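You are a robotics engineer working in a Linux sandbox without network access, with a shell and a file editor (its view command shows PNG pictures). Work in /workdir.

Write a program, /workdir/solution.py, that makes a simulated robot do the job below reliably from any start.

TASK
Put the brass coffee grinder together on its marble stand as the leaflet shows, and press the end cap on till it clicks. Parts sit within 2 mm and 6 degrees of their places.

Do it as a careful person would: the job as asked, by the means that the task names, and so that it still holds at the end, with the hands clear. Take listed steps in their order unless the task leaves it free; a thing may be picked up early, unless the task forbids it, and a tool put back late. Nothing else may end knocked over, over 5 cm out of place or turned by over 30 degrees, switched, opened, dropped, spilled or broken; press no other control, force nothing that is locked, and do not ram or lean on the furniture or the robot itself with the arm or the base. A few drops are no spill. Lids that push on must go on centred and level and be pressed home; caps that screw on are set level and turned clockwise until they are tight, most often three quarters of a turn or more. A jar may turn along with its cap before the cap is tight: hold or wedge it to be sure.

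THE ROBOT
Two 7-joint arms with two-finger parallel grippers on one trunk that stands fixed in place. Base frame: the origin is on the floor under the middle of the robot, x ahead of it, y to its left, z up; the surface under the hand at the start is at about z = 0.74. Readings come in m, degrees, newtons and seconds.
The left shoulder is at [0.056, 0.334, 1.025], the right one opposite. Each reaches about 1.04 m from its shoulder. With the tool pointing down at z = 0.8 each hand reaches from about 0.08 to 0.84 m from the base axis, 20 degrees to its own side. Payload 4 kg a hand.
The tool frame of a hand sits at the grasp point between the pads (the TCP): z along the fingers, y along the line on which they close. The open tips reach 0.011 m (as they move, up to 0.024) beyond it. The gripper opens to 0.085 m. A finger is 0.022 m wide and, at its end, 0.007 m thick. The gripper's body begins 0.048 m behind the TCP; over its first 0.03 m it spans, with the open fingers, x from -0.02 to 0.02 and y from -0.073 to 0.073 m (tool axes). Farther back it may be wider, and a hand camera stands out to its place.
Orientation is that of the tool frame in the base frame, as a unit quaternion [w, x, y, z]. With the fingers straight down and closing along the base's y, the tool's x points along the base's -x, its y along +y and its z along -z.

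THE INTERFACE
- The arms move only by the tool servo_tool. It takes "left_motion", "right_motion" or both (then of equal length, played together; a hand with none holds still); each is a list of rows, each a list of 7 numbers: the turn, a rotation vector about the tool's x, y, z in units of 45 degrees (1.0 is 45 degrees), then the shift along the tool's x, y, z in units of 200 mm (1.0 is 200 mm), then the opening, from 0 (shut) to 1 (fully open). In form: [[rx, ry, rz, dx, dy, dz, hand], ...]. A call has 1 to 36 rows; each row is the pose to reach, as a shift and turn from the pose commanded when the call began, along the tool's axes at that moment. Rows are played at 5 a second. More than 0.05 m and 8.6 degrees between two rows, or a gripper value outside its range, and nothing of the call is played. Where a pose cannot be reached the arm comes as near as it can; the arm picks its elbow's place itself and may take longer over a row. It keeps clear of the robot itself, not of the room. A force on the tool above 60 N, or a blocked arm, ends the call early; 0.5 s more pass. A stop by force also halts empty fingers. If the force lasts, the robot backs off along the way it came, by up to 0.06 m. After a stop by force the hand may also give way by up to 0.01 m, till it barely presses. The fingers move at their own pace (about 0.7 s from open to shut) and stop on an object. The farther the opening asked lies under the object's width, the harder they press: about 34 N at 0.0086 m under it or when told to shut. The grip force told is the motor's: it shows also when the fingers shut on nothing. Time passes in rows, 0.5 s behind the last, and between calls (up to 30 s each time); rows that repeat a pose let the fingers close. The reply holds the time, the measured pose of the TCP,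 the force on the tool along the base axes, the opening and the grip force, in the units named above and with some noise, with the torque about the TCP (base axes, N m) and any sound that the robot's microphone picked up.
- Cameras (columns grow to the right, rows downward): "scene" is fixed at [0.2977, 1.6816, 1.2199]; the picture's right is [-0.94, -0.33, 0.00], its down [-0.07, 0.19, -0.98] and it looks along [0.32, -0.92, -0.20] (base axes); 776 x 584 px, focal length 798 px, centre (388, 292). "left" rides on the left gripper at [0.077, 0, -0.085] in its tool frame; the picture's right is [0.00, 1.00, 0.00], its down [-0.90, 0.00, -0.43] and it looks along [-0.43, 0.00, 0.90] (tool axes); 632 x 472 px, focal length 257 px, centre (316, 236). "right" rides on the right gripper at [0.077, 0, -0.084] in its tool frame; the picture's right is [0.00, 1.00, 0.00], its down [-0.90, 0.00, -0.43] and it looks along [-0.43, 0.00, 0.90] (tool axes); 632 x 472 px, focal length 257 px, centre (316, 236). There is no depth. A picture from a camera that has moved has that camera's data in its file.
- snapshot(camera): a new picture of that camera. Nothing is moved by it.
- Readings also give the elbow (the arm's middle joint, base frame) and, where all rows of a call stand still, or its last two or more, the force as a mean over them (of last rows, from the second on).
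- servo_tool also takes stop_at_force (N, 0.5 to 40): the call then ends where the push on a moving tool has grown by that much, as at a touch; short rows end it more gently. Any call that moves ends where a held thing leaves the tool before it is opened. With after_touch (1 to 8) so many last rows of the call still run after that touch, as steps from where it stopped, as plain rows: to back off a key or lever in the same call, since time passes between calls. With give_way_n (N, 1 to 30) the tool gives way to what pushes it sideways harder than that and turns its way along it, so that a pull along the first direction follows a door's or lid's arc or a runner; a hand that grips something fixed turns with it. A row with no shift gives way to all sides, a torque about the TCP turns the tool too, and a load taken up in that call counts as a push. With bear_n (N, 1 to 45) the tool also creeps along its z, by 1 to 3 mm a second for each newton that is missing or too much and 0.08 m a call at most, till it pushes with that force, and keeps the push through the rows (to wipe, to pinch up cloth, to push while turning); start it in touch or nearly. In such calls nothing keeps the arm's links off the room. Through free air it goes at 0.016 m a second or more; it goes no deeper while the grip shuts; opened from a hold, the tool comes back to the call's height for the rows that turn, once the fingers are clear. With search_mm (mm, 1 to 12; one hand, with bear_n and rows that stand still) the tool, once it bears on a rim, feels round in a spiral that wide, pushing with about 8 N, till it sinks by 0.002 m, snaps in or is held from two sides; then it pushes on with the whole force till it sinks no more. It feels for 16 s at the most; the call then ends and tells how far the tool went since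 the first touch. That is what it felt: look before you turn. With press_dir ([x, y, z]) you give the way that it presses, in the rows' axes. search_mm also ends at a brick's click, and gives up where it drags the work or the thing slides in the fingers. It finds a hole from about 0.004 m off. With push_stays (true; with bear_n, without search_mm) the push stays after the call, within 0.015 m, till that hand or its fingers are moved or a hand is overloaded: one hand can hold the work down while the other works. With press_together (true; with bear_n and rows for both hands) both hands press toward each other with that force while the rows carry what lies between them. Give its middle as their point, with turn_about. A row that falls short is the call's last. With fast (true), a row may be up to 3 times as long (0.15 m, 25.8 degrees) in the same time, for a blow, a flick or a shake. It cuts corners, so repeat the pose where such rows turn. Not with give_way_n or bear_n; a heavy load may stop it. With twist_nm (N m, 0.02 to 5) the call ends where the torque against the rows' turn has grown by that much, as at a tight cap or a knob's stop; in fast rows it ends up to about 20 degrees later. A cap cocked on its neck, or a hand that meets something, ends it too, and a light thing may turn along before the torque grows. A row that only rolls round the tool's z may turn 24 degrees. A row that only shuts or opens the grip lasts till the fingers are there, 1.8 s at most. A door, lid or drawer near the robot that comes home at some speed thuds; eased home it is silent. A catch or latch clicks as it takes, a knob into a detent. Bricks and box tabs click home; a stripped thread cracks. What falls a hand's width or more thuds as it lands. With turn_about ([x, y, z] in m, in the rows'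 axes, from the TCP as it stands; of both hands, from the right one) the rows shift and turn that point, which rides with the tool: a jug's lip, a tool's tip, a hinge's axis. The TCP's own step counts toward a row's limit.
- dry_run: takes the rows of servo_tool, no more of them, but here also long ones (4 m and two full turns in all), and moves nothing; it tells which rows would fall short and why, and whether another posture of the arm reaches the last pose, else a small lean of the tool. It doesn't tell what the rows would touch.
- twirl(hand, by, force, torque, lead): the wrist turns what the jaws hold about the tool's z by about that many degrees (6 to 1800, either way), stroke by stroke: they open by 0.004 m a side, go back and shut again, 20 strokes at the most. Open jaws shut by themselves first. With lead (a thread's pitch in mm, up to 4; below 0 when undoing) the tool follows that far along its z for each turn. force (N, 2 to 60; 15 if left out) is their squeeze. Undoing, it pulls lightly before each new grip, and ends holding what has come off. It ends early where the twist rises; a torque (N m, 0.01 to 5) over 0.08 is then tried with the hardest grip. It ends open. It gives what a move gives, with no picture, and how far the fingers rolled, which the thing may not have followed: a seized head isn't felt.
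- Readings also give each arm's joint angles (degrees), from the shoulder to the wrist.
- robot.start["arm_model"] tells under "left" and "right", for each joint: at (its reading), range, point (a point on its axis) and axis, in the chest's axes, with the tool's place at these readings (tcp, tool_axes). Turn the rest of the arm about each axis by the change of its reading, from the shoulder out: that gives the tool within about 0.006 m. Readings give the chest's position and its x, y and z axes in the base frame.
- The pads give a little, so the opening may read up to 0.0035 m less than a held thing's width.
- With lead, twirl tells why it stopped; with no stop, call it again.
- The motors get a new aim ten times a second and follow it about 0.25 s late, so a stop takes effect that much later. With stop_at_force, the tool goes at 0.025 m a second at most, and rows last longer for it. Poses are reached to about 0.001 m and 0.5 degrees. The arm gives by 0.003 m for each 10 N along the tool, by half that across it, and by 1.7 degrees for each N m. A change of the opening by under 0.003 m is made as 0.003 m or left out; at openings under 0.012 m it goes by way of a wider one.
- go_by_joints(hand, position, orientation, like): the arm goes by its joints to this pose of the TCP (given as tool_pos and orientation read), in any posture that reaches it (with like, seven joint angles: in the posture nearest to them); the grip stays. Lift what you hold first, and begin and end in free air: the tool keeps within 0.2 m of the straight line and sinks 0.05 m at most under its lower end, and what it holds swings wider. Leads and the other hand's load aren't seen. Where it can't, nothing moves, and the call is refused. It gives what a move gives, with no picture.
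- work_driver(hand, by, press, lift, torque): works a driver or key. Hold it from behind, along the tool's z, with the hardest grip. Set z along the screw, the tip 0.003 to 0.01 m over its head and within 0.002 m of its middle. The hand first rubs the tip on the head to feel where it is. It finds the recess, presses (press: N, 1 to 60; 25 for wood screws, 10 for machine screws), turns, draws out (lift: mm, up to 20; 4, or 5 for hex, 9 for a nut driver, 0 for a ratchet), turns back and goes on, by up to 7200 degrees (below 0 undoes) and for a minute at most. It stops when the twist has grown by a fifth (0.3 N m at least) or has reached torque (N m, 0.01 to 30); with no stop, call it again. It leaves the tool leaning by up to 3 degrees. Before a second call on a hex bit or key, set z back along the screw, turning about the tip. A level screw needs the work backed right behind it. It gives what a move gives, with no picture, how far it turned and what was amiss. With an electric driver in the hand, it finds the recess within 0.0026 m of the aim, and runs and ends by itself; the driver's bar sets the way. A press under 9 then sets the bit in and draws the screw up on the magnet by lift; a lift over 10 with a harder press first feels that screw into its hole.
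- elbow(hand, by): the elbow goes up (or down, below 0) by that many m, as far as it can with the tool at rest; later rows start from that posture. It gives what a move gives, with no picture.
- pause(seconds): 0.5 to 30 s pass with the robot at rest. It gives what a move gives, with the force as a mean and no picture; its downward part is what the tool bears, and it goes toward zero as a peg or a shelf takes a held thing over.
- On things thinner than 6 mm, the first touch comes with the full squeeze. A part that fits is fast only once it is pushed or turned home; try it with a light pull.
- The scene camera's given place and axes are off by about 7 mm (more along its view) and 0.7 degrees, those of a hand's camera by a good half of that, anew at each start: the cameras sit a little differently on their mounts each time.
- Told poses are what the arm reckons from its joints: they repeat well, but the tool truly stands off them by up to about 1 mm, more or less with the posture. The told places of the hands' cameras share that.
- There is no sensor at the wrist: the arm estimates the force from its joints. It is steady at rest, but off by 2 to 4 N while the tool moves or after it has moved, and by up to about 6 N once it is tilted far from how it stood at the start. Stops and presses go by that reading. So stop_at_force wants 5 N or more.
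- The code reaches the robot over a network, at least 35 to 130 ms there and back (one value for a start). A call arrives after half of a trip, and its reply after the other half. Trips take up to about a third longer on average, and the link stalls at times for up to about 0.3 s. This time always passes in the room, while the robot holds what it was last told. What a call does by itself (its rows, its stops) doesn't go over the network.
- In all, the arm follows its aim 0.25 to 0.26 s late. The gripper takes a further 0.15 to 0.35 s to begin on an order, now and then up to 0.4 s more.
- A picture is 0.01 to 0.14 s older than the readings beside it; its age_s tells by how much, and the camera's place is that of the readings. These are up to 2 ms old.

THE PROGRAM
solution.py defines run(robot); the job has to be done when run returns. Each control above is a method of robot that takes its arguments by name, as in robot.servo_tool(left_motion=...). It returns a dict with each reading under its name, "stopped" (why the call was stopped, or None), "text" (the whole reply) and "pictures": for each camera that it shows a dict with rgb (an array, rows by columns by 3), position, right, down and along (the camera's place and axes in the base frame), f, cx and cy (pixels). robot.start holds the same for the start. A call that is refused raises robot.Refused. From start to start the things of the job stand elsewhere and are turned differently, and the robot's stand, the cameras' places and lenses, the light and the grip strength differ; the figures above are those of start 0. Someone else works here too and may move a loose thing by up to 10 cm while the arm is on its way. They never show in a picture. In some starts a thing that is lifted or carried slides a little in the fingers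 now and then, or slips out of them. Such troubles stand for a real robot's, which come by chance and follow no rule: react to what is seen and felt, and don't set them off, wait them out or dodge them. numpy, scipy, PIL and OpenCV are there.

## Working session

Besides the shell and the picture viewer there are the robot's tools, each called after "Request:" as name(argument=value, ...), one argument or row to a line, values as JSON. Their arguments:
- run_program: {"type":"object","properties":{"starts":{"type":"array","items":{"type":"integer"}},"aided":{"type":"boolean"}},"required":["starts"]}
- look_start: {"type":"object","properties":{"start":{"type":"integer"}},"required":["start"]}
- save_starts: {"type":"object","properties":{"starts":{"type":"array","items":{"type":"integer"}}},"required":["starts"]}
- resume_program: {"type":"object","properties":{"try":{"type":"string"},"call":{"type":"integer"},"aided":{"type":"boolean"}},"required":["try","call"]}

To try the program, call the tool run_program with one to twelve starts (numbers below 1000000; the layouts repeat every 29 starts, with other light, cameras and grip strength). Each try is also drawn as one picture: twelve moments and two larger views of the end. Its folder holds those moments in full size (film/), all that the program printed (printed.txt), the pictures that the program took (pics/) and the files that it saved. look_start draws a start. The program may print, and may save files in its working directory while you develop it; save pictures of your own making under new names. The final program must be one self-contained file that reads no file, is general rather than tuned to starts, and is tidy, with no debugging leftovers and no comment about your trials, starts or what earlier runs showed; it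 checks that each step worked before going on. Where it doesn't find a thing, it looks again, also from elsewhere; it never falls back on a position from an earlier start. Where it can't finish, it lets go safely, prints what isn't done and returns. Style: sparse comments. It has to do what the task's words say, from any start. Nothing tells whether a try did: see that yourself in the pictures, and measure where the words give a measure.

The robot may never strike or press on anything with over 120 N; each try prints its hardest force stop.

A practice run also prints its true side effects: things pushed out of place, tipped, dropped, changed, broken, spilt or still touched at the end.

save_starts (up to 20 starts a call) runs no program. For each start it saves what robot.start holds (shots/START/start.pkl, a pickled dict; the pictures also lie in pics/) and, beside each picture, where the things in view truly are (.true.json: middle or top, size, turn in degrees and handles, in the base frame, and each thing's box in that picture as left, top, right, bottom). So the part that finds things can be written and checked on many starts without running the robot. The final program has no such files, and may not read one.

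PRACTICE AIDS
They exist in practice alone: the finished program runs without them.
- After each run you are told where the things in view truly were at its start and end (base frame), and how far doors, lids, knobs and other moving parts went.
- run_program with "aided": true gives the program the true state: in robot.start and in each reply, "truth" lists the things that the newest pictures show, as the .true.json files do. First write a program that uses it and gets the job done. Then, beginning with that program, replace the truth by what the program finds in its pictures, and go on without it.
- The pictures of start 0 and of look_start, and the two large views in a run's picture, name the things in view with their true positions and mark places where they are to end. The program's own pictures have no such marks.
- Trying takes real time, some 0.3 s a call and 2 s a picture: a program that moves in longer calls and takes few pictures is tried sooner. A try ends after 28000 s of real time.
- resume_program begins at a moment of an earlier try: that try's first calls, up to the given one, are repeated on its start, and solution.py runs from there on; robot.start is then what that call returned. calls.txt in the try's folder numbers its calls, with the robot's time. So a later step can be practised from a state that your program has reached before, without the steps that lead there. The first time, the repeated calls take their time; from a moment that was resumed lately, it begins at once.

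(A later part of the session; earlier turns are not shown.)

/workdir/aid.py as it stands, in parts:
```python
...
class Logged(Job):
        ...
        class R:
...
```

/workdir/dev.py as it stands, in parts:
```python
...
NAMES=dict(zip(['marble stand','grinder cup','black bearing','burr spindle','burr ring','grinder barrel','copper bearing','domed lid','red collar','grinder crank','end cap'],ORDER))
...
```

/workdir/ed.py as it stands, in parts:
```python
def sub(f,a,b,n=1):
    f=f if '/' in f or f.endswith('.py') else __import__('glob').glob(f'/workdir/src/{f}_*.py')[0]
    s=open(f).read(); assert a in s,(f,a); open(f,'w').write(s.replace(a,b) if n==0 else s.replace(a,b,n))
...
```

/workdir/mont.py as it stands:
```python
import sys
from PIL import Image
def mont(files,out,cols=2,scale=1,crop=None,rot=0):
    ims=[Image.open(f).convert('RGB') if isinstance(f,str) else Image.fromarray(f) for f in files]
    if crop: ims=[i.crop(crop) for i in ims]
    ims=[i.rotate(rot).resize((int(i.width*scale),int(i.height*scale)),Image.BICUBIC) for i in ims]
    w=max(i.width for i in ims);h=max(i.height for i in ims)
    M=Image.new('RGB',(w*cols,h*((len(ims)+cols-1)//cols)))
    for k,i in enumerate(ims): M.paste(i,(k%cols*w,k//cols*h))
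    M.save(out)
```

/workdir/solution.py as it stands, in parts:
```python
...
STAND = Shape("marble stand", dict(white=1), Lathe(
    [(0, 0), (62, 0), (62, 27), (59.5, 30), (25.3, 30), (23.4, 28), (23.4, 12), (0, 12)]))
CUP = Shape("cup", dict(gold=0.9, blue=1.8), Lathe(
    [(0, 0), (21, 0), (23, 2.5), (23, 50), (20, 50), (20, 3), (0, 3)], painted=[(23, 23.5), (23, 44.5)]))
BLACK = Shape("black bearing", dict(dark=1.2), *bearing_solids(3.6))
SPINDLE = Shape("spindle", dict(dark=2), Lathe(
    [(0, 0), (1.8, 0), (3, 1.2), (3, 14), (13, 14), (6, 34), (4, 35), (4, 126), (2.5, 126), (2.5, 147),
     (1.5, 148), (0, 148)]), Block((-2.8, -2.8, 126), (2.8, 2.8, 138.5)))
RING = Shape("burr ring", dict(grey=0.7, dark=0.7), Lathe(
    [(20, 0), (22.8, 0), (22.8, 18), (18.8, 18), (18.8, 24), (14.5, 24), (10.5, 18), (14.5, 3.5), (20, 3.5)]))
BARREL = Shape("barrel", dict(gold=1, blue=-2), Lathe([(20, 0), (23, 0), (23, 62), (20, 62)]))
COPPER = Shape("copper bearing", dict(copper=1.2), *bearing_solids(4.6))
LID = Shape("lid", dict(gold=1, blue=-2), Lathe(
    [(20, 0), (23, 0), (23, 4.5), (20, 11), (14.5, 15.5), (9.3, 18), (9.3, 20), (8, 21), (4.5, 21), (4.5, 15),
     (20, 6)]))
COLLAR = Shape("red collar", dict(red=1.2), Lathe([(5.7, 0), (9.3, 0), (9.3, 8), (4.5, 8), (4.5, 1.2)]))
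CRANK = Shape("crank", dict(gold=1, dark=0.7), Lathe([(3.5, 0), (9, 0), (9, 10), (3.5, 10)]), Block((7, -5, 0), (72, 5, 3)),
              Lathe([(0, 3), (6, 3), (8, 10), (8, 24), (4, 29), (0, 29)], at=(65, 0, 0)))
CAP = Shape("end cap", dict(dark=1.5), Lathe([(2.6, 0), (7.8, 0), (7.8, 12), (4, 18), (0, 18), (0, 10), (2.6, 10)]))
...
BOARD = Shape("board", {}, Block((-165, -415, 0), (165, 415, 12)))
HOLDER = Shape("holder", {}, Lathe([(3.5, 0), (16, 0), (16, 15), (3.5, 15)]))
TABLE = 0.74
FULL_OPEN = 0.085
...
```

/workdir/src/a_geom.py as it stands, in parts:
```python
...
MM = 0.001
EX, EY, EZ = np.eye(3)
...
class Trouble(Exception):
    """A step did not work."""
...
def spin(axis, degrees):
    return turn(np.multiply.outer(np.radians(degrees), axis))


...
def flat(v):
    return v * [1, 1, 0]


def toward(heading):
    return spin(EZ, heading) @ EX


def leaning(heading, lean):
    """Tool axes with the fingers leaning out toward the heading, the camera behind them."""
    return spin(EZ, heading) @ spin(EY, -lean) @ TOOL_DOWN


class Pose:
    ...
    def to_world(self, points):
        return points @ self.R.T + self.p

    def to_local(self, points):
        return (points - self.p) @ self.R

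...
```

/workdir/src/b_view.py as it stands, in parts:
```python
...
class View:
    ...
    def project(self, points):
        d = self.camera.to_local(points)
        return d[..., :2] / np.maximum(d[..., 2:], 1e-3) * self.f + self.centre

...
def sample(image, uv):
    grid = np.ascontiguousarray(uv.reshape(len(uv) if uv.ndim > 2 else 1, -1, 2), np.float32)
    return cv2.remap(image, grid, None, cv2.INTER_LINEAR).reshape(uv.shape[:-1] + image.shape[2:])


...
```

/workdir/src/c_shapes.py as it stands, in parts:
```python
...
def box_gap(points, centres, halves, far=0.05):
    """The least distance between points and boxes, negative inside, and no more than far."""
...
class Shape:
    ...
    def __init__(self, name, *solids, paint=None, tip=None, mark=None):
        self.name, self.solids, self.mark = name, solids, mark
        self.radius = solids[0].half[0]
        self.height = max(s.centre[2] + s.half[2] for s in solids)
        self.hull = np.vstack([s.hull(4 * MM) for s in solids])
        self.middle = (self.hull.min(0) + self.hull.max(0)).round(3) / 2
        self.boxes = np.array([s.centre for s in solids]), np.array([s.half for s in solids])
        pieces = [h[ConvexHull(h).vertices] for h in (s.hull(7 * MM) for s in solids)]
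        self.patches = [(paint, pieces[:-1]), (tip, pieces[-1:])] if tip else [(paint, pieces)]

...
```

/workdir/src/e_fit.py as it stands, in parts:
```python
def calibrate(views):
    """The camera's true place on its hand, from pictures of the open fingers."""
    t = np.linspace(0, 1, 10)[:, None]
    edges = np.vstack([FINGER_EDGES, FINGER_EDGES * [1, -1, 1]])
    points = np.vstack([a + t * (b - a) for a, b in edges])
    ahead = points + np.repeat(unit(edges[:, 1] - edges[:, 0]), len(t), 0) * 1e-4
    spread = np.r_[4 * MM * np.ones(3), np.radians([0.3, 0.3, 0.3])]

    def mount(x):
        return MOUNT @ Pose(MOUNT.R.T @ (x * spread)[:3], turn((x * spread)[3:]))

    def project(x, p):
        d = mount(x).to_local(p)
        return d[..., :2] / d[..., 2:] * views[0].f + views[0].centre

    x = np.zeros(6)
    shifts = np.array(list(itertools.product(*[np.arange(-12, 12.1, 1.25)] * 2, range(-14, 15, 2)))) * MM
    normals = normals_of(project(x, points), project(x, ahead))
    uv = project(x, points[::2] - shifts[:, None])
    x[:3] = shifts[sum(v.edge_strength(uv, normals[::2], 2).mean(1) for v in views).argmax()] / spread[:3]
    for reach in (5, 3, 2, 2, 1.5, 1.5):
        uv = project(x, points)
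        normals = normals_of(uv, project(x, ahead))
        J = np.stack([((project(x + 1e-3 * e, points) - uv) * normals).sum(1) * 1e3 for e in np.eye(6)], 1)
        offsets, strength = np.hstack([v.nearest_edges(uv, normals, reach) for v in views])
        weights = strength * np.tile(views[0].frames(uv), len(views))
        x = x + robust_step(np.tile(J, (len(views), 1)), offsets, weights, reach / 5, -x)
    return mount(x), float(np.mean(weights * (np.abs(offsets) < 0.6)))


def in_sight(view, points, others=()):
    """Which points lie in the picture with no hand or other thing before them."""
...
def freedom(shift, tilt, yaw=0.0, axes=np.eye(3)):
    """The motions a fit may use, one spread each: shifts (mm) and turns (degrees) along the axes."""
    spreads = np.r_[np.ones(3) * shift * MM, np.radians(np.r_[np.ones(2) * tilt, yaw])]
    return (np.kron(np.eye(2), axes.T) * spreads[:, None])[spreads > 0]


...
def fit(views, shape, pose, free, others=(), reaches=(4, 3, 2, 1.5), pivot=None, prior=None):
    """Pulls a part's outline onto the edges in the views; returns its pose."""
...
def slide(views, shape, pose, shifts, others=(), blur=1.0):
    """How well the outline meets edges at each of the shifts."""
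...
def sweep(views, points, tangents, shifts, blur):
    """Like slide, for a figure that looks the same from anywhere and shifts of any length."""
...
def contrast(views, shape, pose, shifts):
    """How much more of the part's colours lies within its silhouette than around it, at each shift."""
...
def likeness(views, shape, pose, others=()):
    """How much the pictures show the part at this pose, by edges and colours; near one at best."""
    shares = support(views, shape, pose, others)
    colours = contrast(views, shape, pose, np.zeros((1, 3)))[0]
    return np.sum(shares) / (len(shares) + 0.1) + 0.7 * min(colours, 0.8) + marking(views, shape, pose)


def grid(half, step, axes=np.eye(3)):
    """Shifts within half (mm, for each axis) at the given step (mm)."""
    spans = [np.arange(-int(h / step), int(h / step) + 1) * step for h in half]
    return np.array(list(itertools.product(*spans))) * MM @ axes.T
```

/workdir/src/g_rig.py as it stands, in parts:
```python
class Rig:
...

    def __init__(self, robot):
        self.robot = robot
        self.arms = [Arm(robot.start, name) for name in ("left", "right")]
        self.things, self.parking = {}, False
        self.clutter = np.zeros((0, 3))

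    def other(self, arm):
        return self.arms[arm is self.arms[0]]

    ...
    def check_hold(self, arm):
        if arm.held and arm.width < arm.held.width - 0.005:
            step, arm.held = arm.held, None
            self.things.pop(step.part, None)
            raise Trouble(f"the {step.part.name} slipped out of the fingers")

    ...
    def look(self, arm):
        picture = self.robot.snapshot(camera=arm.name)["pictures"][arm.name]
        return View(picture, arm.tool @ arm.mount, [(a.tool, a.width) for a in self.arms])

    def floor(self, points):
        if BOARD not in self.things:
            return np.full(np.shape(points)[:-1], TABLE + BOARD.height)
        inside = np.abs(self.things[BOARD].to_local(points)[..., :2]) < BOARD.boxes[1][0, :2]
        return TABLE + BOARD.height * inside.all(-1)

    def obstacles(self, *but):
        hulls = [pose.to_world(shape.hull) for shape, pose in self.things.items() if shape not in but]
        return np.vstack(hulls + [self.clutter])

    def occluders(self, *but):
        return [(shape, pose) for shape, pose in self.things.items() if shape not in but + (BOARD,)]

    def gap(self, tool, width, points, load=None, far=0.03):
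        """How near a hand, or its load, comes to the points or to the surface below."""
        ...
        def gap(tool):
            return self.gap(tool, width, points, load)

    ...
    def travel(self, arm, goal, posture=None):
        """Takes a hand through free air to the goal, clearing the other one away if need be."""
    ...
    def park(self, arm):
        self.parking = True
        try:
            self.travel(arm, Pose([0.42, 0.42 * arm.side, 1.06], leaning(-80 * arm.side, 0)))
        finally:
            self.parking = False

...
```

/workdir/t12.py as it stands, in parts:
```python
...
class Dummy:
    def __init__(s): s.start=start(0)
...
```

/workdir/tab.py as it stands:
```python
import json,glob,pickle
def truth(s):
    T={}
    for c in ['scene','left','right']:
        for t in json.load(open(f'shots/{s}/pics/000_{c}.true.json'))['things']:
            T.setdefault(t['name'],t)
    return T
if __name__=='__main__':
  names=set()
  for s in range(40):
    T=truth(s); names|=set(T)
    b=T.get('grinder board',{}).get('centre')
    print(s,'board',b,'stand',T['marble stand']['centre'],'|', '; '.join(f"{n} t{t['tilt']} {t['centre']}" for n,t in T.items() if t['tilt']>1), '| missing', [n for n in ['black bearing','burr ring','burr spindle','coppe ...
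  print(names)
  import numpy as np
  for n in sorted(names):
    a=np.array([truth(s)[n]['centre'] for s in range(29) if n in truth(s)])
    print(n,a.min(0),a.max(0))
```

```bash
cd /workdir && cat dev.py ed.py t12.py; echo -----; cat mock.py; ls runs
```

```text
import pickle,glob,json,time,sys
for f in sorted(glob.glob('/workdir/src/[a-z]_*.py')): exec(compile(open(f).read(),f,'exec'))
from mont import mont
np.set_printoptions(precision=2,suppress=True,linewidth=170)
def start(s): return pickle.load(open(f'/workdir/shots/{s}/start.pkl','rb'))
def quatR(q): return Rotation.from_quat([q[1],q[2],q[3],q[0]]).as_matrix()
def campose(c): 
    return Pose(c['position'],Rotation.from_matrix(np.array([c['right'],c['down'],c['along']]).T).as_matrix())
NAMES=dict(zip(['marble stand','grinder cup','black bearing','burr spindle','burr ring','grinder barrel','copper bearing','domed lid','red collar','grinder crank','end cap'],ORDER))
def overlay(view,items,scale=4,pad=12,others=(),gamma=0.7,size=None,box=None):
    P=[visible_outline(view,s,p,[o for o in others if o[0] is not s],2.0) for s,p in items]
    uv=np.vstack([view.project(p[0]) for p in P]); w=np.hstack([p[2] for p in P])
    if len(uv)==0: return np.zeros((10,10,3),np.uint8)
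    lo=np.maximum(0,uv.min(0)-pad).astype(int); hi=np.minimum(view.rgb.shape[1::-1],uv.max(0)+pad).astype(int)
    if box is not None: lo,hi=np.array(box[:2]),np.array(box[2:])
    if size: scale=size/max(hi-lo)
    im=cv2.resize((255*(view.rgb[lo[1]:hi[1],lo[0]:hi[0]]/255)**gamma).astype(np.uint8),None,fx=scale,fy=scale,interpolation=cv2.INTER_CUBIC)
    for u,ww in zip(uv,w): cv2.circle(im,tuple(np.round(((u-lo+0.5)*scale-0.5)*16).astype(int)),12,(0,255,0) if ww>0.6 else (255,0,255),-1,cv2.LINE_8,4)
    return im
def label(im,t):
    im=np.ascontiguousarray(im); cv2.putText(im,t,(2,12),0,0.42,(0,0,0),3); cv2.putText(im,t,(2,12),0,0.42,(255,255,255),1); return im
SHAPES={s.name:s for s in ORDER+[BOARD,HOLDER]}
def logof(run): 
    f=glob.glob(f'/workdir/runs/{run:03d}_*/log.pkl')[0]; return pickle.load(open(f,'rb'))
def viewof(l):
    rgb=cv2.imdecode(l['png'],1)
    return View(dict(rgb=rgb,f=l['f'],cx=316,cy=236),Pose(*l['cam']),[(Pose(p,R),w) for p,R,w in l['hands']])
def itemsof(l):
    it={SHAPES[n]:Pose(*p) for n,p in l['things'].items()}
    for a,n,p,R in l['held']: it[SHAPES[n]]=Pose(*l['hands'][a=='right'][:2])@Pose(p,R)
    return it
def listing(log):
    for l in log: print(l['n'],l['arm'],l['tag'],[(h[1],(h[2]*1000).round(1),np.degrees(h[3][:,2]).round(1)) for h in l['held']])
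def logat(path): return pickle.load(open(f'/workdir/runs/{path}/log.pkl','rb'))
def crop(v,point,r,size=450,gamma=0.7):
    u,w=v.project(np.array(point)); k=size/(2*r*257/v.camera.to_local(np.array(point))[2])
    im=cv2.warpAffine(v.rgb,np.array([[k,0,size/2-k*u],[0,k,size/2-k*w]]),(size,size),flags=cv2.INTER_CUBIC)
    return (255*(im/255)**gamma).astype(np.uint8)
def sub(f,a,b,n=1):
    f=f if '/' in f or f.endswith('.py') else __import__('glob').glob(f'/workdir/src/{f}_*.py')[0]
    s=open(f).read(); assert a in s,(f,a); open(f,'w').write(s.replace(a,b) if n==0 else s.replace(a,b,n))
def between(f,a,b,new):
    f=f if '/' in f or f.endswith('.py') else __import__('glob').glob(f'/workdir/src/{f}_*.py')[0]
    s=open(f).read(); i=s.index(a); j=s.index(b,i) if b else len(s); open(f,'w').write(s[:i]+new+s[j:])
from dev import *
class Dummy:
    def __init__(s): s.start=start(0)
def survey_views(path):
    log=logat(path); T={}
    for l in log: T.update(l['truth'])
    views=[viewof(l) for l in log[:7]]
    for a,vs in (('left',views[:3]),('right',views[3:])):
        m,sc=calibrate(vs)
        for v in vs: v.camera=v.hands[a=='right'][0]@m
    return views,T
def one(path,show=False):
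    views,T=survey_views(path); J=Job(Dummy()); t=time.time(); notes={}; stat={}
    J.note=lambda *a: notes.__setitem__(a[1],a[2])
    b=J.things[BOARD]=J.find_board(views); J.things[HOLDER]=b@HOLDER_ON_BOARD; sp=np.array(T['burr spindle']['centre'])
    out=[f"{path} board {((b.p-sp-[0.015,0.16,0])[:2]*1000).round(1)} {bearing(b.R[:,0]):.1f} {time.time()-t:.1f}s"]
    ims=[]
    for sh in SEARCH_ORDER:
        t=time.time(); s,p=J.search(views,sh); tr=T[[k for k in NAMES if NAMES[k] is sh][0]]
        if p is None: out.append(f'   !! {sh.name} none'); continue
        J.things[sh]=p; e=(p.to_world(sh.middle)-tr['centre'])*1000
        bad=np.linalg.norm(e)>5 or abs(p.tilt-tr['tilt'])>6
        ye=wrap(bearing(p.R[:,0])-tr['yaw']) if sh is CRANK else 0
        wrong=max([x for x,q in notes[sh.name] if np.linalg.norm(q-tr['centre'])>0.02]+[0]); stat[sh.name]=(s,wrong,time.time()-t) if not bad else None
        if sh in (BARREL,CUP) and p.tilt>60 and p.axis@J.board_edge(p.p)[1]<0: bad=True
        if bad or show or abs(ye)>5 or s<0.6 or wrong>s-0.15: out.append(f"   {'!!' if bad else '  '} {sh.name:15s} {[x for x,q in notes[sh.name]]} err {e.round(1)} tilt {p.tilt:.0f}/{tr['tilt']} yaw {ye:.0f} {time.time()-t:.1f}s")
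    return '\n'.join(out) if len(out)>1 or np.abs((b.p-sp-[0.015,0.16,0])[:2]).max()>0.0025 else '',stat
if __name__=='__main__':
    paths=[p.split('/')[1] for a in sys.argv[1:] for p in sorted(glob.glob(f'runs/{a}')) if 'start80' not in p or len(sys.argv[1])>10]
    if len(paths)==1: print(one(paths[0],True)[0])
    else:
        import multiprocessing as mp
        with mp.Pool(2) as P:
            S=[]
            for r,st in P.imap(one,paths):
                S.append(st)
                if r: print(r,flush=True)
        for sh in SEARCH_ORDER:
            a=np.array([s[sh.name] for s in S if s.get(sh.name)]); print(f'{sh.name:15s} n {len(a)} true min {a[:,0].min():.2f} med {np.median(a[:,0]):.2f} wrong max {a[:,1].max():.2f} t {a[:,2].mean():.1f}')
-----
"""kinematics-only stand-in for the robot, to test the planning"""
from dev import *
from tab import truth
import traceback
class Mock:
    class Refused(Exception): pass
    def __init__(s,st):
        s.start=st; s.C={h:Chain(st,h) for h in ('left','right')}; s.q={h:np.array(st[h+'_joint angles']) for h in s.C}
        s.w={h:0.085 for h in s.C}; s.t=0; s.n=0; s.job=None; s.near=1; s.out=[]
    def tool(s,h): return Pose(*[v[0] for v in s.C[h].forward(s.q[h][None])[:2]])
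    def reply(s,**k):
        r=dict(stopped=None,text='',clock=s.t,**k); s.n+=1
        for h in s.C:
            T=s.tool(h); x,y,z,w=Rotation.from_matrix(T.R).as_quat()
            r.update({h+'_tool_pos':T.p,h+'_orientation':[w,x,y,z],h+'_joint angles':s.q[h],h+'_grip_width':s.w[h],h+'_contact_force':[0,0,0]})
        a,b=s.job.arms; d=np.linalg.norm(a.links(s.q['left']).reshape(-1,1,3)-b.links(s.q['right']).reshape(-1,3),axis=2).min(); s.near=min(s.near,d)
        return r
    def servo_tool(s,**k):
        h='left' if 'left_motion' in k else 'right'; rows=np.array(k[h+'_motion']); assert len(rows)<=36
        T=s.tool(h); s.t+=0.2*len(rows)+0.5; extra={}
        for r in rows:
            g=T@Pose(r[3:6]*0.2,turn(np.radians(r[:3]*45))); q,ok=s.C[h].refine(g.p[None],g.R[None],s.q[h][None],60)
            if not ok[0] or (q[0]<s.C[h].limits[:,0]).any() or (q[0]>s.C[h].limits[:,1]).any(): extra={h+' hand out of reach':1}; break
            s.q[h]=q[0]
        s.w[h]=max(rows[-1,6]*0.085,s.job.want if rows[-1,6]==0 else 0)
        return s.reply(**extra)
    def go_by_joints(s,hand,position,orientation,like):
        s.t+=1.5+np.abs(np.array(like)-s.q[hand]).max()/20; s.q[hand]=np.array(like); return s.reply()
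    def dry_run(s,**k): return dict(text='')
    def pause(s,seconds): s.t+=seconds; return s.reply()
def tpose(t,sh,rng):
    c=np.array(t['centre']); R=spin(EZ,t['yaw'] if sh in (CRANK,SPINDLE) else 0); mid=np.array([0.032*(sh is CRANK),0,sh.height/2])
    if t['tilt']>60: R=spin(EZ,rng.uniform(0,360) if sh is not CRANK else t['yaw'])@spin(EX,90)
    elif t['tilt']>1: R=(spin(EY,-t['tilt']) if c[0]<0.6 else spin(EX,t['tilt']))@R
    else: c[2]=t['foot_top_z'][0]+sh.height/2
    return Pose(c-R@mid,R)
class MJob(Job):
    want=0; verbose=False
    def note(s,*a):
        if a[0]=='plan': s.robot.out.append(f"{a[1][:4]}:{a[2][0]}{'' if a[3] else '*'}{a[4]:.0f}{'^' if a[5][6]>60 else ''}")
        if s.verbose: print(f'[{s.robot.t:.0f}]',*a)
    def survey(s):
        for a in s.arms: s.park(a)
        s.things.update(s.real)
    def locate(s,sh):
        return s.things.setdefault(sh,s.real[sh])
    def confirm(s,sh,arm): return s.things[sh]
    def measure_hold(s,arm): pass
    def compare(s,arm,step,watchers):
        if len(watchers)<2: s.robot.out.append('NOWATCH')
        return s.seat(step).p
    def take(s,step,*a): s.want=step.width-MM; super().take(step,*a)
    def press(s,arm,step,seated):
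        s.move(arm,seated@arm.in_hand.inverse()); s.let_go(arm,seated); s.placed.append(step.part)
    def park(s,arm): s.robot.out.append('P'+arm.name[0]); super().park(arm)
    def drag_stand(s,a,b): s.robot.out.append('drag%.0f'%((b-a.p)[0]*1000)); super().drag_stand(a,b)
def trial(n,seed=0,shuffle=0,verbose=False,tweak=None):
    rng=np.random.default_rng(seed*100+n); T=truth(n); R=Mock(start(n)); J=MJob(R); R.job=J; J.verbose=verbose
    J.real={sh:tpose(T[k],sh,rng) for k,sh in NAMES.items()}
    sp=J.real[SPINDLE].p; J.real[BOARD]=Pose([sp[0]+0.015,sp[1]+0.16,TABLE]); J.real[HOLDER]=Pose([sp[0],sp[1],0.752])
    for sh in rng.choice([s for s in ORDER if s not in (SPINDLE,STAND)],shuffle,replace=False):
        J.things=J.real
        for _ in range(50):
            p=J.real[sh]+toward(rng.uniform(0,360))*rng.uniform(0.04,0.1)
            if p.tilt>1: break
            h=p.to_world(sh.hull); fl=J.floor(h)
            if fl.min()==fl.max() and np.linalg.norm(J.obstacles(sh,BOARD)[::3,None,:2]-h[::9,:2],axis=2).min()>0.02:
                p.p[2]=fl[0]; J.real[sh]=p; break
        J.things={}
    if tweak: tweak(J,rng)
    t=time.time(); ok=True
    try: J.work()
    except Trouble as e: ok=False; R.out.append('FAIL '+str(e))
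    print(n,'OK  ' if ok else 'FAIL',f'{R.t:.0f}s {R.n}c cpu {time.time()-t:.0f} near {R.near:.2f}',' '.join(R.out),flush=True)
if __name__=='__main__':
    for n in map(int,sys.argv[3:]): trial(n,int(sys.argv[1]),int(sys.argv[2]))
002_start1
004_start1
005_start1
006_start1
007_start1
008_start1
009_start20
010_start20
011_start20
012_start20
013_start58
013_start60
013_start61
013_start62
013_start64
013_start65
013_start66
013_start70
013_start74
013_start75
013_start79
013_start84
014_start59
014_start63
014_start67
014_start68
014_start69
014_start71
014_start72
014_start73
014_start76
014_start77
014_start78
014_start80
```

View /workdir/start0/pics/000_scene.png

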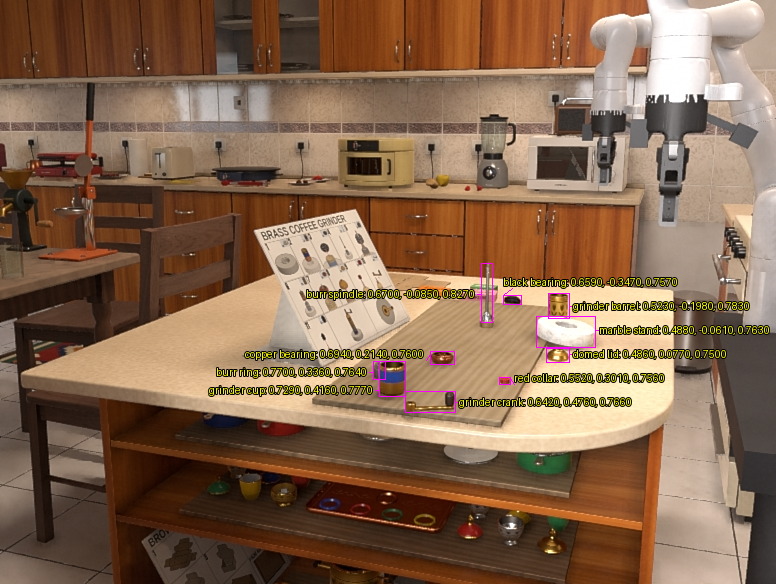

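```bash
cd /workdir && export OMP_NUM_THREADS=1 && cat > t17.py <<'E'
from dev import *
from tab import truth
print([truth(n)['burr spindle']['yaw'] for n in range(29)])
print([truth(n)['grinder crank']['yaw'] for n in range(29)])
T=truth(0); print([k for k in T]); 
for n in (0,1,2,3):
    T=truth(n)
    for k in T:
        if k not in NAMES: print(n,k,{a:b for a,b in T[k].items() if a in('centre','size','yaw','foot_top_z')})
E
python t17.py; tail -5 runs/012_start20/printed.txt | cut -c1-300; ls runs/012_start20; cat runs/012_start20/calls.txt | tail -3 | cut -c1-200
```

```text
[-90.0, -90.0, -90.0, -90.0, -90.0, -90.0, -90.0, -90.0, -90.0, -90.0, -90.0, -90.0, -90.0, -90.0, -90.0, -90.0, -90.0, -90.0, -90.0, -90.0, -90.0, -90.0, -90.0, -90.0, -90.0, -90.0, -90.0, -90.0, -90.0]
[-157.0, -160.0, 46.0, 13.0, 141.0, 27.0, 38.0, -96.0, 50.0, -51.0, 32.0, 111.0, 171.0, -122.0, 12.0, 84.0, 18.0, 147.0, 151.0, -73.0, 61.0, 3.0, -5.0, 98.0, -12.0, -88.0, -160.0, -141.0, 148.0]
['marble stand', 'grinder cup', 'black bearing', 'burr spindle', 'burr ring', 'grinder barrel', 'copper bearing', 'domed lid', 'red collar', 'grinder crank', 'end cap']
1 grinder board {'centre': [0.685, -0.025, 0.753], 'size': [0.83, 0.33, 0.027], 'yaw': -90.0, 'foot_top_z': [0.74, 0.767]}
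2 grinder board {'centre': [0.685, 0.075, 0.753], 'size': [0.83, 0.33, 0.027], 'yaw': -90.0, 'foot_top_z': [0.74, 0.767]}
3 grinder board {'centre': [0.685, 0.025, 0.753], 'size': [0.83, 0.33, 0.027], 'yaw': -90.0, 'foot_top_z': [0.74, 0.767]}
3 turkish delight box {'centre': [0.764, -0.46, 0.751], 'size': [0.1, 0.052, 0.022], 'yaw': 6.0, 'foot_top_z': [0.74, 0.762]}
[324 372s] height [ 2.34  1.57 -6.82]
[325 374s] bear 45 clock: 374.4 | left_tool_pos: [0.4195, 0.4193, 1.0603] | left_orientation: [0.0, 0.644, 0.765, 0.0] | left_contact_force: [0.7, 0.6, -2.4] | left_mean force: [0.74, 0.72, -2.38] | left_wrist_torque: [0.02, 0.08, 0.12] | left_grip_width: 0.0853 | left_gripper_force: 0.1 | left_join
[325 374s] height [ 2.79  2.14 -7.22]
[329 379s] released end cap expected [573.31 -58.5  948.  ] truth {'name': 'end cap', 'centre': [0.574, -0.058, 0.958], 'size': [0.016, 0.016, 0.018], 'yaw': -72.0, 'tilt': 1, 'foot_top_z': [0.949, 0.967]} stand [0.572, -0.058, 0.767]
cpu 23.01242097
calls.txt
film
film.png
log.pkl
pics
printed.txt
solution.py
330 381.0 s servo_tool
331 384.3 s go_by_joints
332 385.3 s servo_tool
```

```bash
cd /workdir && export OMP_NUM_THREADS=1 && cat > src/i_find.py <<'E'
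SEARCH_ORDER = [STAND, CUP, BARREL, BLACK, COPPER, RING, LID, CRANK, SPINDLE, COLLAR, CAP]
SWEEPS = {"left": (0.5, 0.32, 0.14), "right": (-0.54, -0.37, -0.2, -0.03)}
LIKELY, SURE = 0.55, 0.8


def mosaic(views, points, mix):
    """The mean of what the views show at the points, and how many of them do."""
    total = sum(sample(view.paint(mix), view.project(points)) for view in views)
    return total[..., 0] / (total[..., 1] + 0.01), total[..., 1]


def best_of(options):
    return max(options, key=lambda option: option[0], default=(0, None))


class Finder(Planner):
    """Finds the things on the table."""

    def overview(self, arm, ys, x=0.6):
        views, arm.opening = [], FULL_OPEN
        for y in ys:
            tool = Pose([x, y, 0.99], leaning(-80 * arm.side, 0))
            if self.gap(tool, FULL_OPEN, self.obstacles()) < 0.028:
                tool = tool + 0.04 * EZ
            self.travel(arm, tool)
            views.append(self.look(arm))
        return views

    def survey(self):
        """Passes each camera over its half of the table, calibrates it and finds what is there."""
        self.clutter, views = grid((300, 700, 0), 20) + [0.65, 0, TABLE + 0.165], []
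        for k, arm in enumerate(self.arms):
            own = self.overview(arm, SWEEPS[arm.name])
            arm.mount = calibrate(own)
            for view in own:
                view.camera = view.hands[k][0] @ arm.mount
            views += own
            self.park(arm)
        self.things[BOARD] = self.find_board(views)
        self.things[HOLDER] = self.things[BOARD] @ HOLDER_ON_BOARD
        for shape in SEARCH_ORDER:
            self.search(views, shape)
        self.clutter = self.find_clutter(views)

    def find_board(self, views):
        pose, shifts = Pose([0.68, 0, TABLE]), grid((130, 200, 0), 2.5)
        outline = BOARD.outline(EZ, 0.03)
        outline, scores = outline[outline[:, 2] > BOARD.height - MM], 0
        for k, sign in itertools.product((0, 1), (-1, 1)):
            edge = outline[np.isclose(outline[:, k] * sign, BOARD.boxes[1][0, k])]
            scores += sweep(views, pose.to_world(edge[:, :3]), edge[:, 3:6], shifts, 1.0)
        return fit(views, BOARD, pose + shifts[scores.argmax()], freedom([3, 3, 0], 0, 1))

    def find_clutter(self, views):
        """Points on the leaflet, which leans back behind the board, and on coloured packets beside it."""
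        wall = grid((0, 420, 130), 20) + [0.165, 0, 0.13]
        wall[:, 0] += 0.38 * wall[:, 2]
        points = self.table_grid()
        tops = points + 0.022 * EZ
        vivid = mosaic(views, tops, dict(vivid=1))[0] > 0.6
        vivid = cv2.morphologyEx(vivid.astype(np.uint8), cv2.MORPH_OPEN, np.ones((3, 3))) > 0
        tops = tops[vivid & (points[..., 2] == TABLE) & (points[..., 1] < self.things[BOARD].p[1])][::2]
        for shape, pose in self.occluders():
            tops = tops[np.linalg.norm(flat(tops - pose.to_world(shape.middle)), axis=1) > shape.reach + 0.02]
        return np.vstack([self.things[BOARD].to_world(wall), tops])

    def table_grid(self):
        """Places on and around the board."""
        x, y = np.meshgrid(np.arange(-0.33, 0.21, 0.004), np.arange(-0.6, 0.52, 0.004), indexing="ij")
        points = self.things[BOARD].to_world(np.dstack([x, y, 0 * x]))
        points[..., 2] = self.floor(points)
        return points

    def likely_spots(self, views, shape, near, reach):
        """The places that are most of the part's colour and not taken by something else."""
        points = self.table_grid() + min(shape.height / 2, shape.radius) * EZ
        paint, seen = mosaic(views, points, shape.patches[0][0])
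        seen, size = np.minimum(seen, 1), shape.radius / 0.004 * (1.2 if shape is CRANK else 0.6)
        inner, outer = (cv2.GaussianBlur(paint * seen, (0, 0), s) / (cv2.GaussianBlur(seen, (0, 0), s) + 0.05)
                        for s in (size, 2.5 * size))
        heat = inner - outer
        if shape is STAND:
            around = toward(np.arange(0, 360, 20))
            rims = np.vstack([around * 0.061, around * 0.0245]) + 0.015 * EZ
            heat = 0.2 * heat + sweep(views, rims, np.cross(EZ, flat(rims)) * 20, points, 2.0)
        peaks = (heat == cv2.dilate(heat, np.ones((9, 9)))) & (heat > 0.02) & (seen > 0.5)
        peaks &= np.linalg.norm(flat(points - near), axis=2) < reach
        spots = points[peaks][np.argsort(-heat[peaks])]
        return [spot for spot in spots[:40] if not self.taken(shape, spot)][:10]

    def taken(self, shape, point):
        others = [] if shape is STAND else self.occluders(shape, HOLDER)
        return any(box_gap(pose.to_local(point[None]), *other.boxes) < 4 * MM for other, pose in others)

    def board_edge(self, point):
        """How far a point is inside the board's nearest edge, and the way out over it."""
        board = self.things[BOARD]
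        local = board.to_local(point)[:2]
        inside = BOARD.boxes[1][0, :2] - np.abs(local)
        k = inside.argmin()
        return inside[k], np.sign(local[k]) * board.R[:, k]

    def stances(self, shape, spot):
        """The ways a part can stand, lean on the board's edge or lie at a spot, in groups."""
        def resting(R, floor=None):
            pose = Pose(spot - R @ shape.middle, R)
            hull = pose.to_world(shape.hull)
            return pose + -(hull[:, 2] - (floor or self.floor(hull))).min() * EZ

        inside, outward = self.board_edge(spot)
        floors = [TABLE, TABLE + BOARD.height] if abs(inside) < 0.012 else [self.floor(spot)]
        yaws = np.arange(-180, 180, 7.5 if shape in (CRANK, SPINDLE) else 15)
        upright = spin(EZ, yaws if shape is CRANK else [0])
        rolls = {CRANK: (90, -90), SPINDLE: (94,)}.get(shape, (90,))
        groups = [[resting(R, floor) for R in upright for floor in floors if shape is not SPINDLE]]
        if -np.abs(shape.hull[:, :2]).max() - 0.012 < inside < 0.008 and shape is not SPINDLE:
            tilts = (12,) if shape in (CRANK, STAND) else (12, 24, 36, 48)
            groups.append([resting(spin(np.cross(EZ, outward), tilt) @ R) for R in upright for tilt in tilts])
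        if shape is not STAND:
            groups.append([resting(spin(EZ, yaw) @ spin(EX, roll), self.floor(spot)) for yaw in yaws for roll in rolls])
        if shape not in (STAND, CRANK, SPINDLE):
            groups.append([resting(spin(EX, 180), self.floor(spot))])
        return groups

    def snap(self, views, shape, pose, shifts):
        """Fits a part near a pose; returns a score and the pose."""
        others = [other for other in self.occluders(shape) if np.linalg.norm(other[1].p - pose.p) < 0.15]
        scores = slide(views, shape, pose, shifts, others) + 0.5 * contrast(views, shape, pose, shifts)
        pose = pose + shifts[scores.argmax()]
        if min(pose.tilt, 180 - pose.tilt) < 0.1:
            pose = fit(views, shape, pose, freedom([3, 3, 0.1], 0, 8 * (shape is CRANK)), others)
        else:
            pose = fit(views, shape, pose, freedom(3, 6, 8), others)
            foot = shape.hull[(shape.hull @ pose.R[2]).argmin()]
            sight, over = pose.to_world(foot) - views[0].camera.p, pose.to_world(foot)[2] - TABLE
            over -= BOARD.height * (over > BOARD.height / 2)
            if abs(over) < 5 * MM:
                pose = fit(views, shape, pose + -sight * over / sight[2], freedom([3, 3, 0.1], 4, 4), others, (2, 1.5), foot)
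        return likeness(views, shape, pose, others), pose

    def identify(self, views, shape, spot):
        """The best fitting stance of the part about a spot: score and pose."""
        views = [view for view in views if in_sight(view, spot[None])[0]]
        views, found = sorted(views, key=lambda view: np.linalg.norm(view.camera.p - spot))[:3], []
        for k, group in enumerate(self.stances(shape, spot) if views else []):
            tried = []
            for pose in group:
                shifts = grid((16, 16, 0), 4) if shape.radius > 0.02 else grid((6, 6, 0), 3)
                if shape in (CRANK, SPINDLE):
                    along = flat(pose.R @ shape.middle if shape is SPINDLE else pose.R[:, 0] * shape.middle[0])
                    shifts = np.vstack([shifts + t * along for t in np.linspace(-1, 1, 7)])
                scores = contrast(views, shape, pose, shifts)
                tried.append((scores.max(), pose + shifts[scores.argmax()]))
            for colours, pose in sorted(tried, key=lambda option: -option[0])[:4]:
                if colours > 0.05:
                    score, pose = self.snap(views, shape, pose, grid((5, 5, 0), 1))
                    found.append((score - 0.04 * (k > 0) - 0.03 * (pose.tilt > 120), pose))
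        return best_of(found)

    def search(self, views, shape, near=np.zeros(3), reach=9.0, enough=LIKELY):
        """Looks for a part in the views, and notes it if it is there."""
        found = []
        if shape is SPINDLE:
            score, pose = self.snap(views, shape, self.things[HOLDER], grid((8, 8, 0), 1))
            found.append((score + 0.3 * (score > 0.5), pose))
        for k, spot in enumerate(self.likely_spots(views, shape, near, reach)):
            if best_of(found)[0] > SURE + 0.15 * (k < 3 and shape is not SPINDLE):
                break
            score, pose = self.identify(views, shape, spot)
            if pose and not self.taken(shape, pose.to_world(shape.middle)):
                found.append((score, pose))
        score, pose = best_of(found)
        self.note('search', shape.name, [(round(float(s), 2), p.to_world(shape.middle)) for s, p in found])
        if score > enough:
            self.remember(shape, pose)

    def confirm(self, shape, arm):
        """Takes a close look at a part; returns its pose, or None where it is gone."""
        views, last = [self.look(arm)], self.things[shape]
        score, pose = self.snap(views, shape, last, grid((6, 6, 0), 1))
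        self.note('confirm', shape.name, round(score, 2), (pose.p - last.p) * 1000, round(pose.tilt))
        self.forget(shape)
        if score < (LIKELY if shape is SPINDLE else SURE):
            self.search(views, shape, last.p, 0.15, max(score + 0.1, LIKELY))
        if shape not in self.things and score > LIKELY:
            self.remember(shape, pose)
        return self.things.get(shape)

    def locate(self, shape):
        """Where the part is; if that isn't known, it looks again from ever more places."""
        for attempt, x in enumerate((0.6, 0.6, 0.5, 0.68)):
            if shape in self.things:
                break
            near, views = self.last_seen.get(shape, np.array([0.6, 0, 0])), []
            for arm in self.arms:
                ys = np.array(SWEEPS[arm.name]) + 0.04 * (attempt - 1) * arm.side
                if attempt == 0:
                    ys = near[1] + arm.side * np.array([0.1, -0.02]) if near[1] * arm.side > 0 else []
                try:
                    views += self.overview(arm, ys, x)
                except Trouble as trouble:
                    print("Looking from elsewhere:", trouble)
            if views:
                self.search(views, shape, near, 9.0 if attempt else 0.16, LIKELY if attempt else SURE - 0.1)
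        if shape not in self.things:
            raise Trouble(f"the {shape.name} is nowhere to be seen")
        return self.things[shape]
E
python - <<'E'
from ed import *
sub('c',"        self.boxes = np.array","        self.reach = np.linalg.norm(self.hull - self.middle, axis=1).max()\n        self.boxes = np.array")
sub('e',"    return mount(x), float(np.mean(weights * (np.abs(offsets) < 0.6)))","    return mount(x)")
sub('g',"""        self.things, self.parking = {}, False
        self.clutter = np.zeros((0, 3))
""","""        self.things, self.last_seen, self.placed = {}, {}, []
        self.clutter, self.parking = np.zeros((0, 3)), False

    def note(self, *a):
        pass

    def remember(self, shape, pose):
        \"\"\"Notes where a thing is; what is assembled goes along with the stand.\"\"\"
        for part in self.placed if shape is STAND else []:
            self.things[part] = self.things[part] + (pose.p - self.last_seen[STAND])
        self.things[shape], self.last_seen[shape] = pose, pose.p

    def forget(self, shape):
        self.things.pop(shape, None)
""")
sub('g',"            self.things.pop(step.part, None)\n","            self.last_seen[step.part] = arm.tool.p\n")
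sub('j',"""    def __init__(self, robot):
        super().__init__(robot)
        self.placed = [STAND]

""","")
sub('t12.py',"m,sc=calibrate(vs)","m=calibrate(vs)")
sub('t12.py',"t=time.time(); s,p=J.search(views,sh);","t=time.time(); J.search(views,sh); p=J.things.get(sh); s=max([x for x,q in notes[sh.name]]+[0]);")
sub('t12.py',"    return '\\n'.join(out)","""    C=J.find_clutter(views); C=C[np.abs(C[:,2]-0.762)<1e-6]; P=[t for k,t in T.items() if k not in NAMES and 'grinder' not in k]
    cov=[]; ins=np.zeros(len(C),bool)
    for t in P:
        d=np.abs((C-t['centre'])@spin(EZ,t['yaw']))[:,:2]-np.array(t['size'][:2])/2; m=(d<0.012).all(1); ins|=m; cov.append((t['name'],int(m.sum()),int(t['size'][0]*t['size'][1]/32e-6),t['centre'][:2]))
    out.append(f'   clutter {cov} stray {C[~ins][::max(1,(~ins).sum()//3),:2].round(2).tolist()} {(~ins).sum()}')
    return '\\n'.join(out)""")
E
time python t12.py '01[34]_*' 2>&1 | cut -c1-260
```

```text
multiprocessing.pool.RemoteTraceback: 
"""
Traceback (most recent call last):
  File "/workdir/t12.py", line 30, in one
    d=np.abs((C-t['centre'])@spin(EZ,t['yaw']))[:,:2]-np.array(t['size'][:2])/2; m=(d<0.012).all(1); ins|=m; cov.append((t['name'],int(m.sum()),int(t['size'][0]*t['size'][1]/32e-6),t['centre'][:2]))
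                                     ~^^^^^^^
KeyError: 'yaw'
"""

The above exception was the direct cause of the following exception:

Traceback (most recent call last):
  File "/workdir/t12.py", line 40, in <module>
    for r,st in P.imap(one,paths):
                ~~~~~~^^^^^^^^^^^
KeyError: 'yaw'
real	0m31.960s
user	1m1.668s
sys	0m1.323s
```

```bash
cd /workdir && export OMP_NUM_THREADS=1 && python - <<'E'
from ed import *
sub('t12.py',"spin(EZ,t['yaw']))[:,:2]","spin(EZ,t.get('yaw',0)))[:,:2]")
sub('t12.py',"cov.append((t['name'],","cov.append((t['name'][:14],t['size'][2],")
E
time python t12.py '01[34]_*' 2>&1 | cut -c1-260
```

```text
multiprocessing.pool.RemoteTraceback: 
"""
Traceback (most recent call last):
  File "/workdir/t12.py", line 30, in one
    d=np.abs((C-t['centre'])@spin(EZ,t.get('yaw',0)))[:,:2]-np.array(t['size'][:2])/2; m=(d<0.012).all(1); ins|=m; cov.append((t['name'][:14],t['size'][2],int(m.sum()),int(t['size'][0]*t['size'][1]/32e-6),t['centre'][:2]))
                                                                     ~^^^^^^^^
KeyError: 'size'
"""

The above exception was the direct cause of the following exception:

Traceback (most recent call last):
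  File "/workdir/t12.py", line 40, in <module>
    for r,st in P.imap(one,paths):
                ~~~~~~^^^^^^^^^^^
KeyError: 'size'
real	0m30.933s
user	0m59.499s
sys	0m1.406s
```

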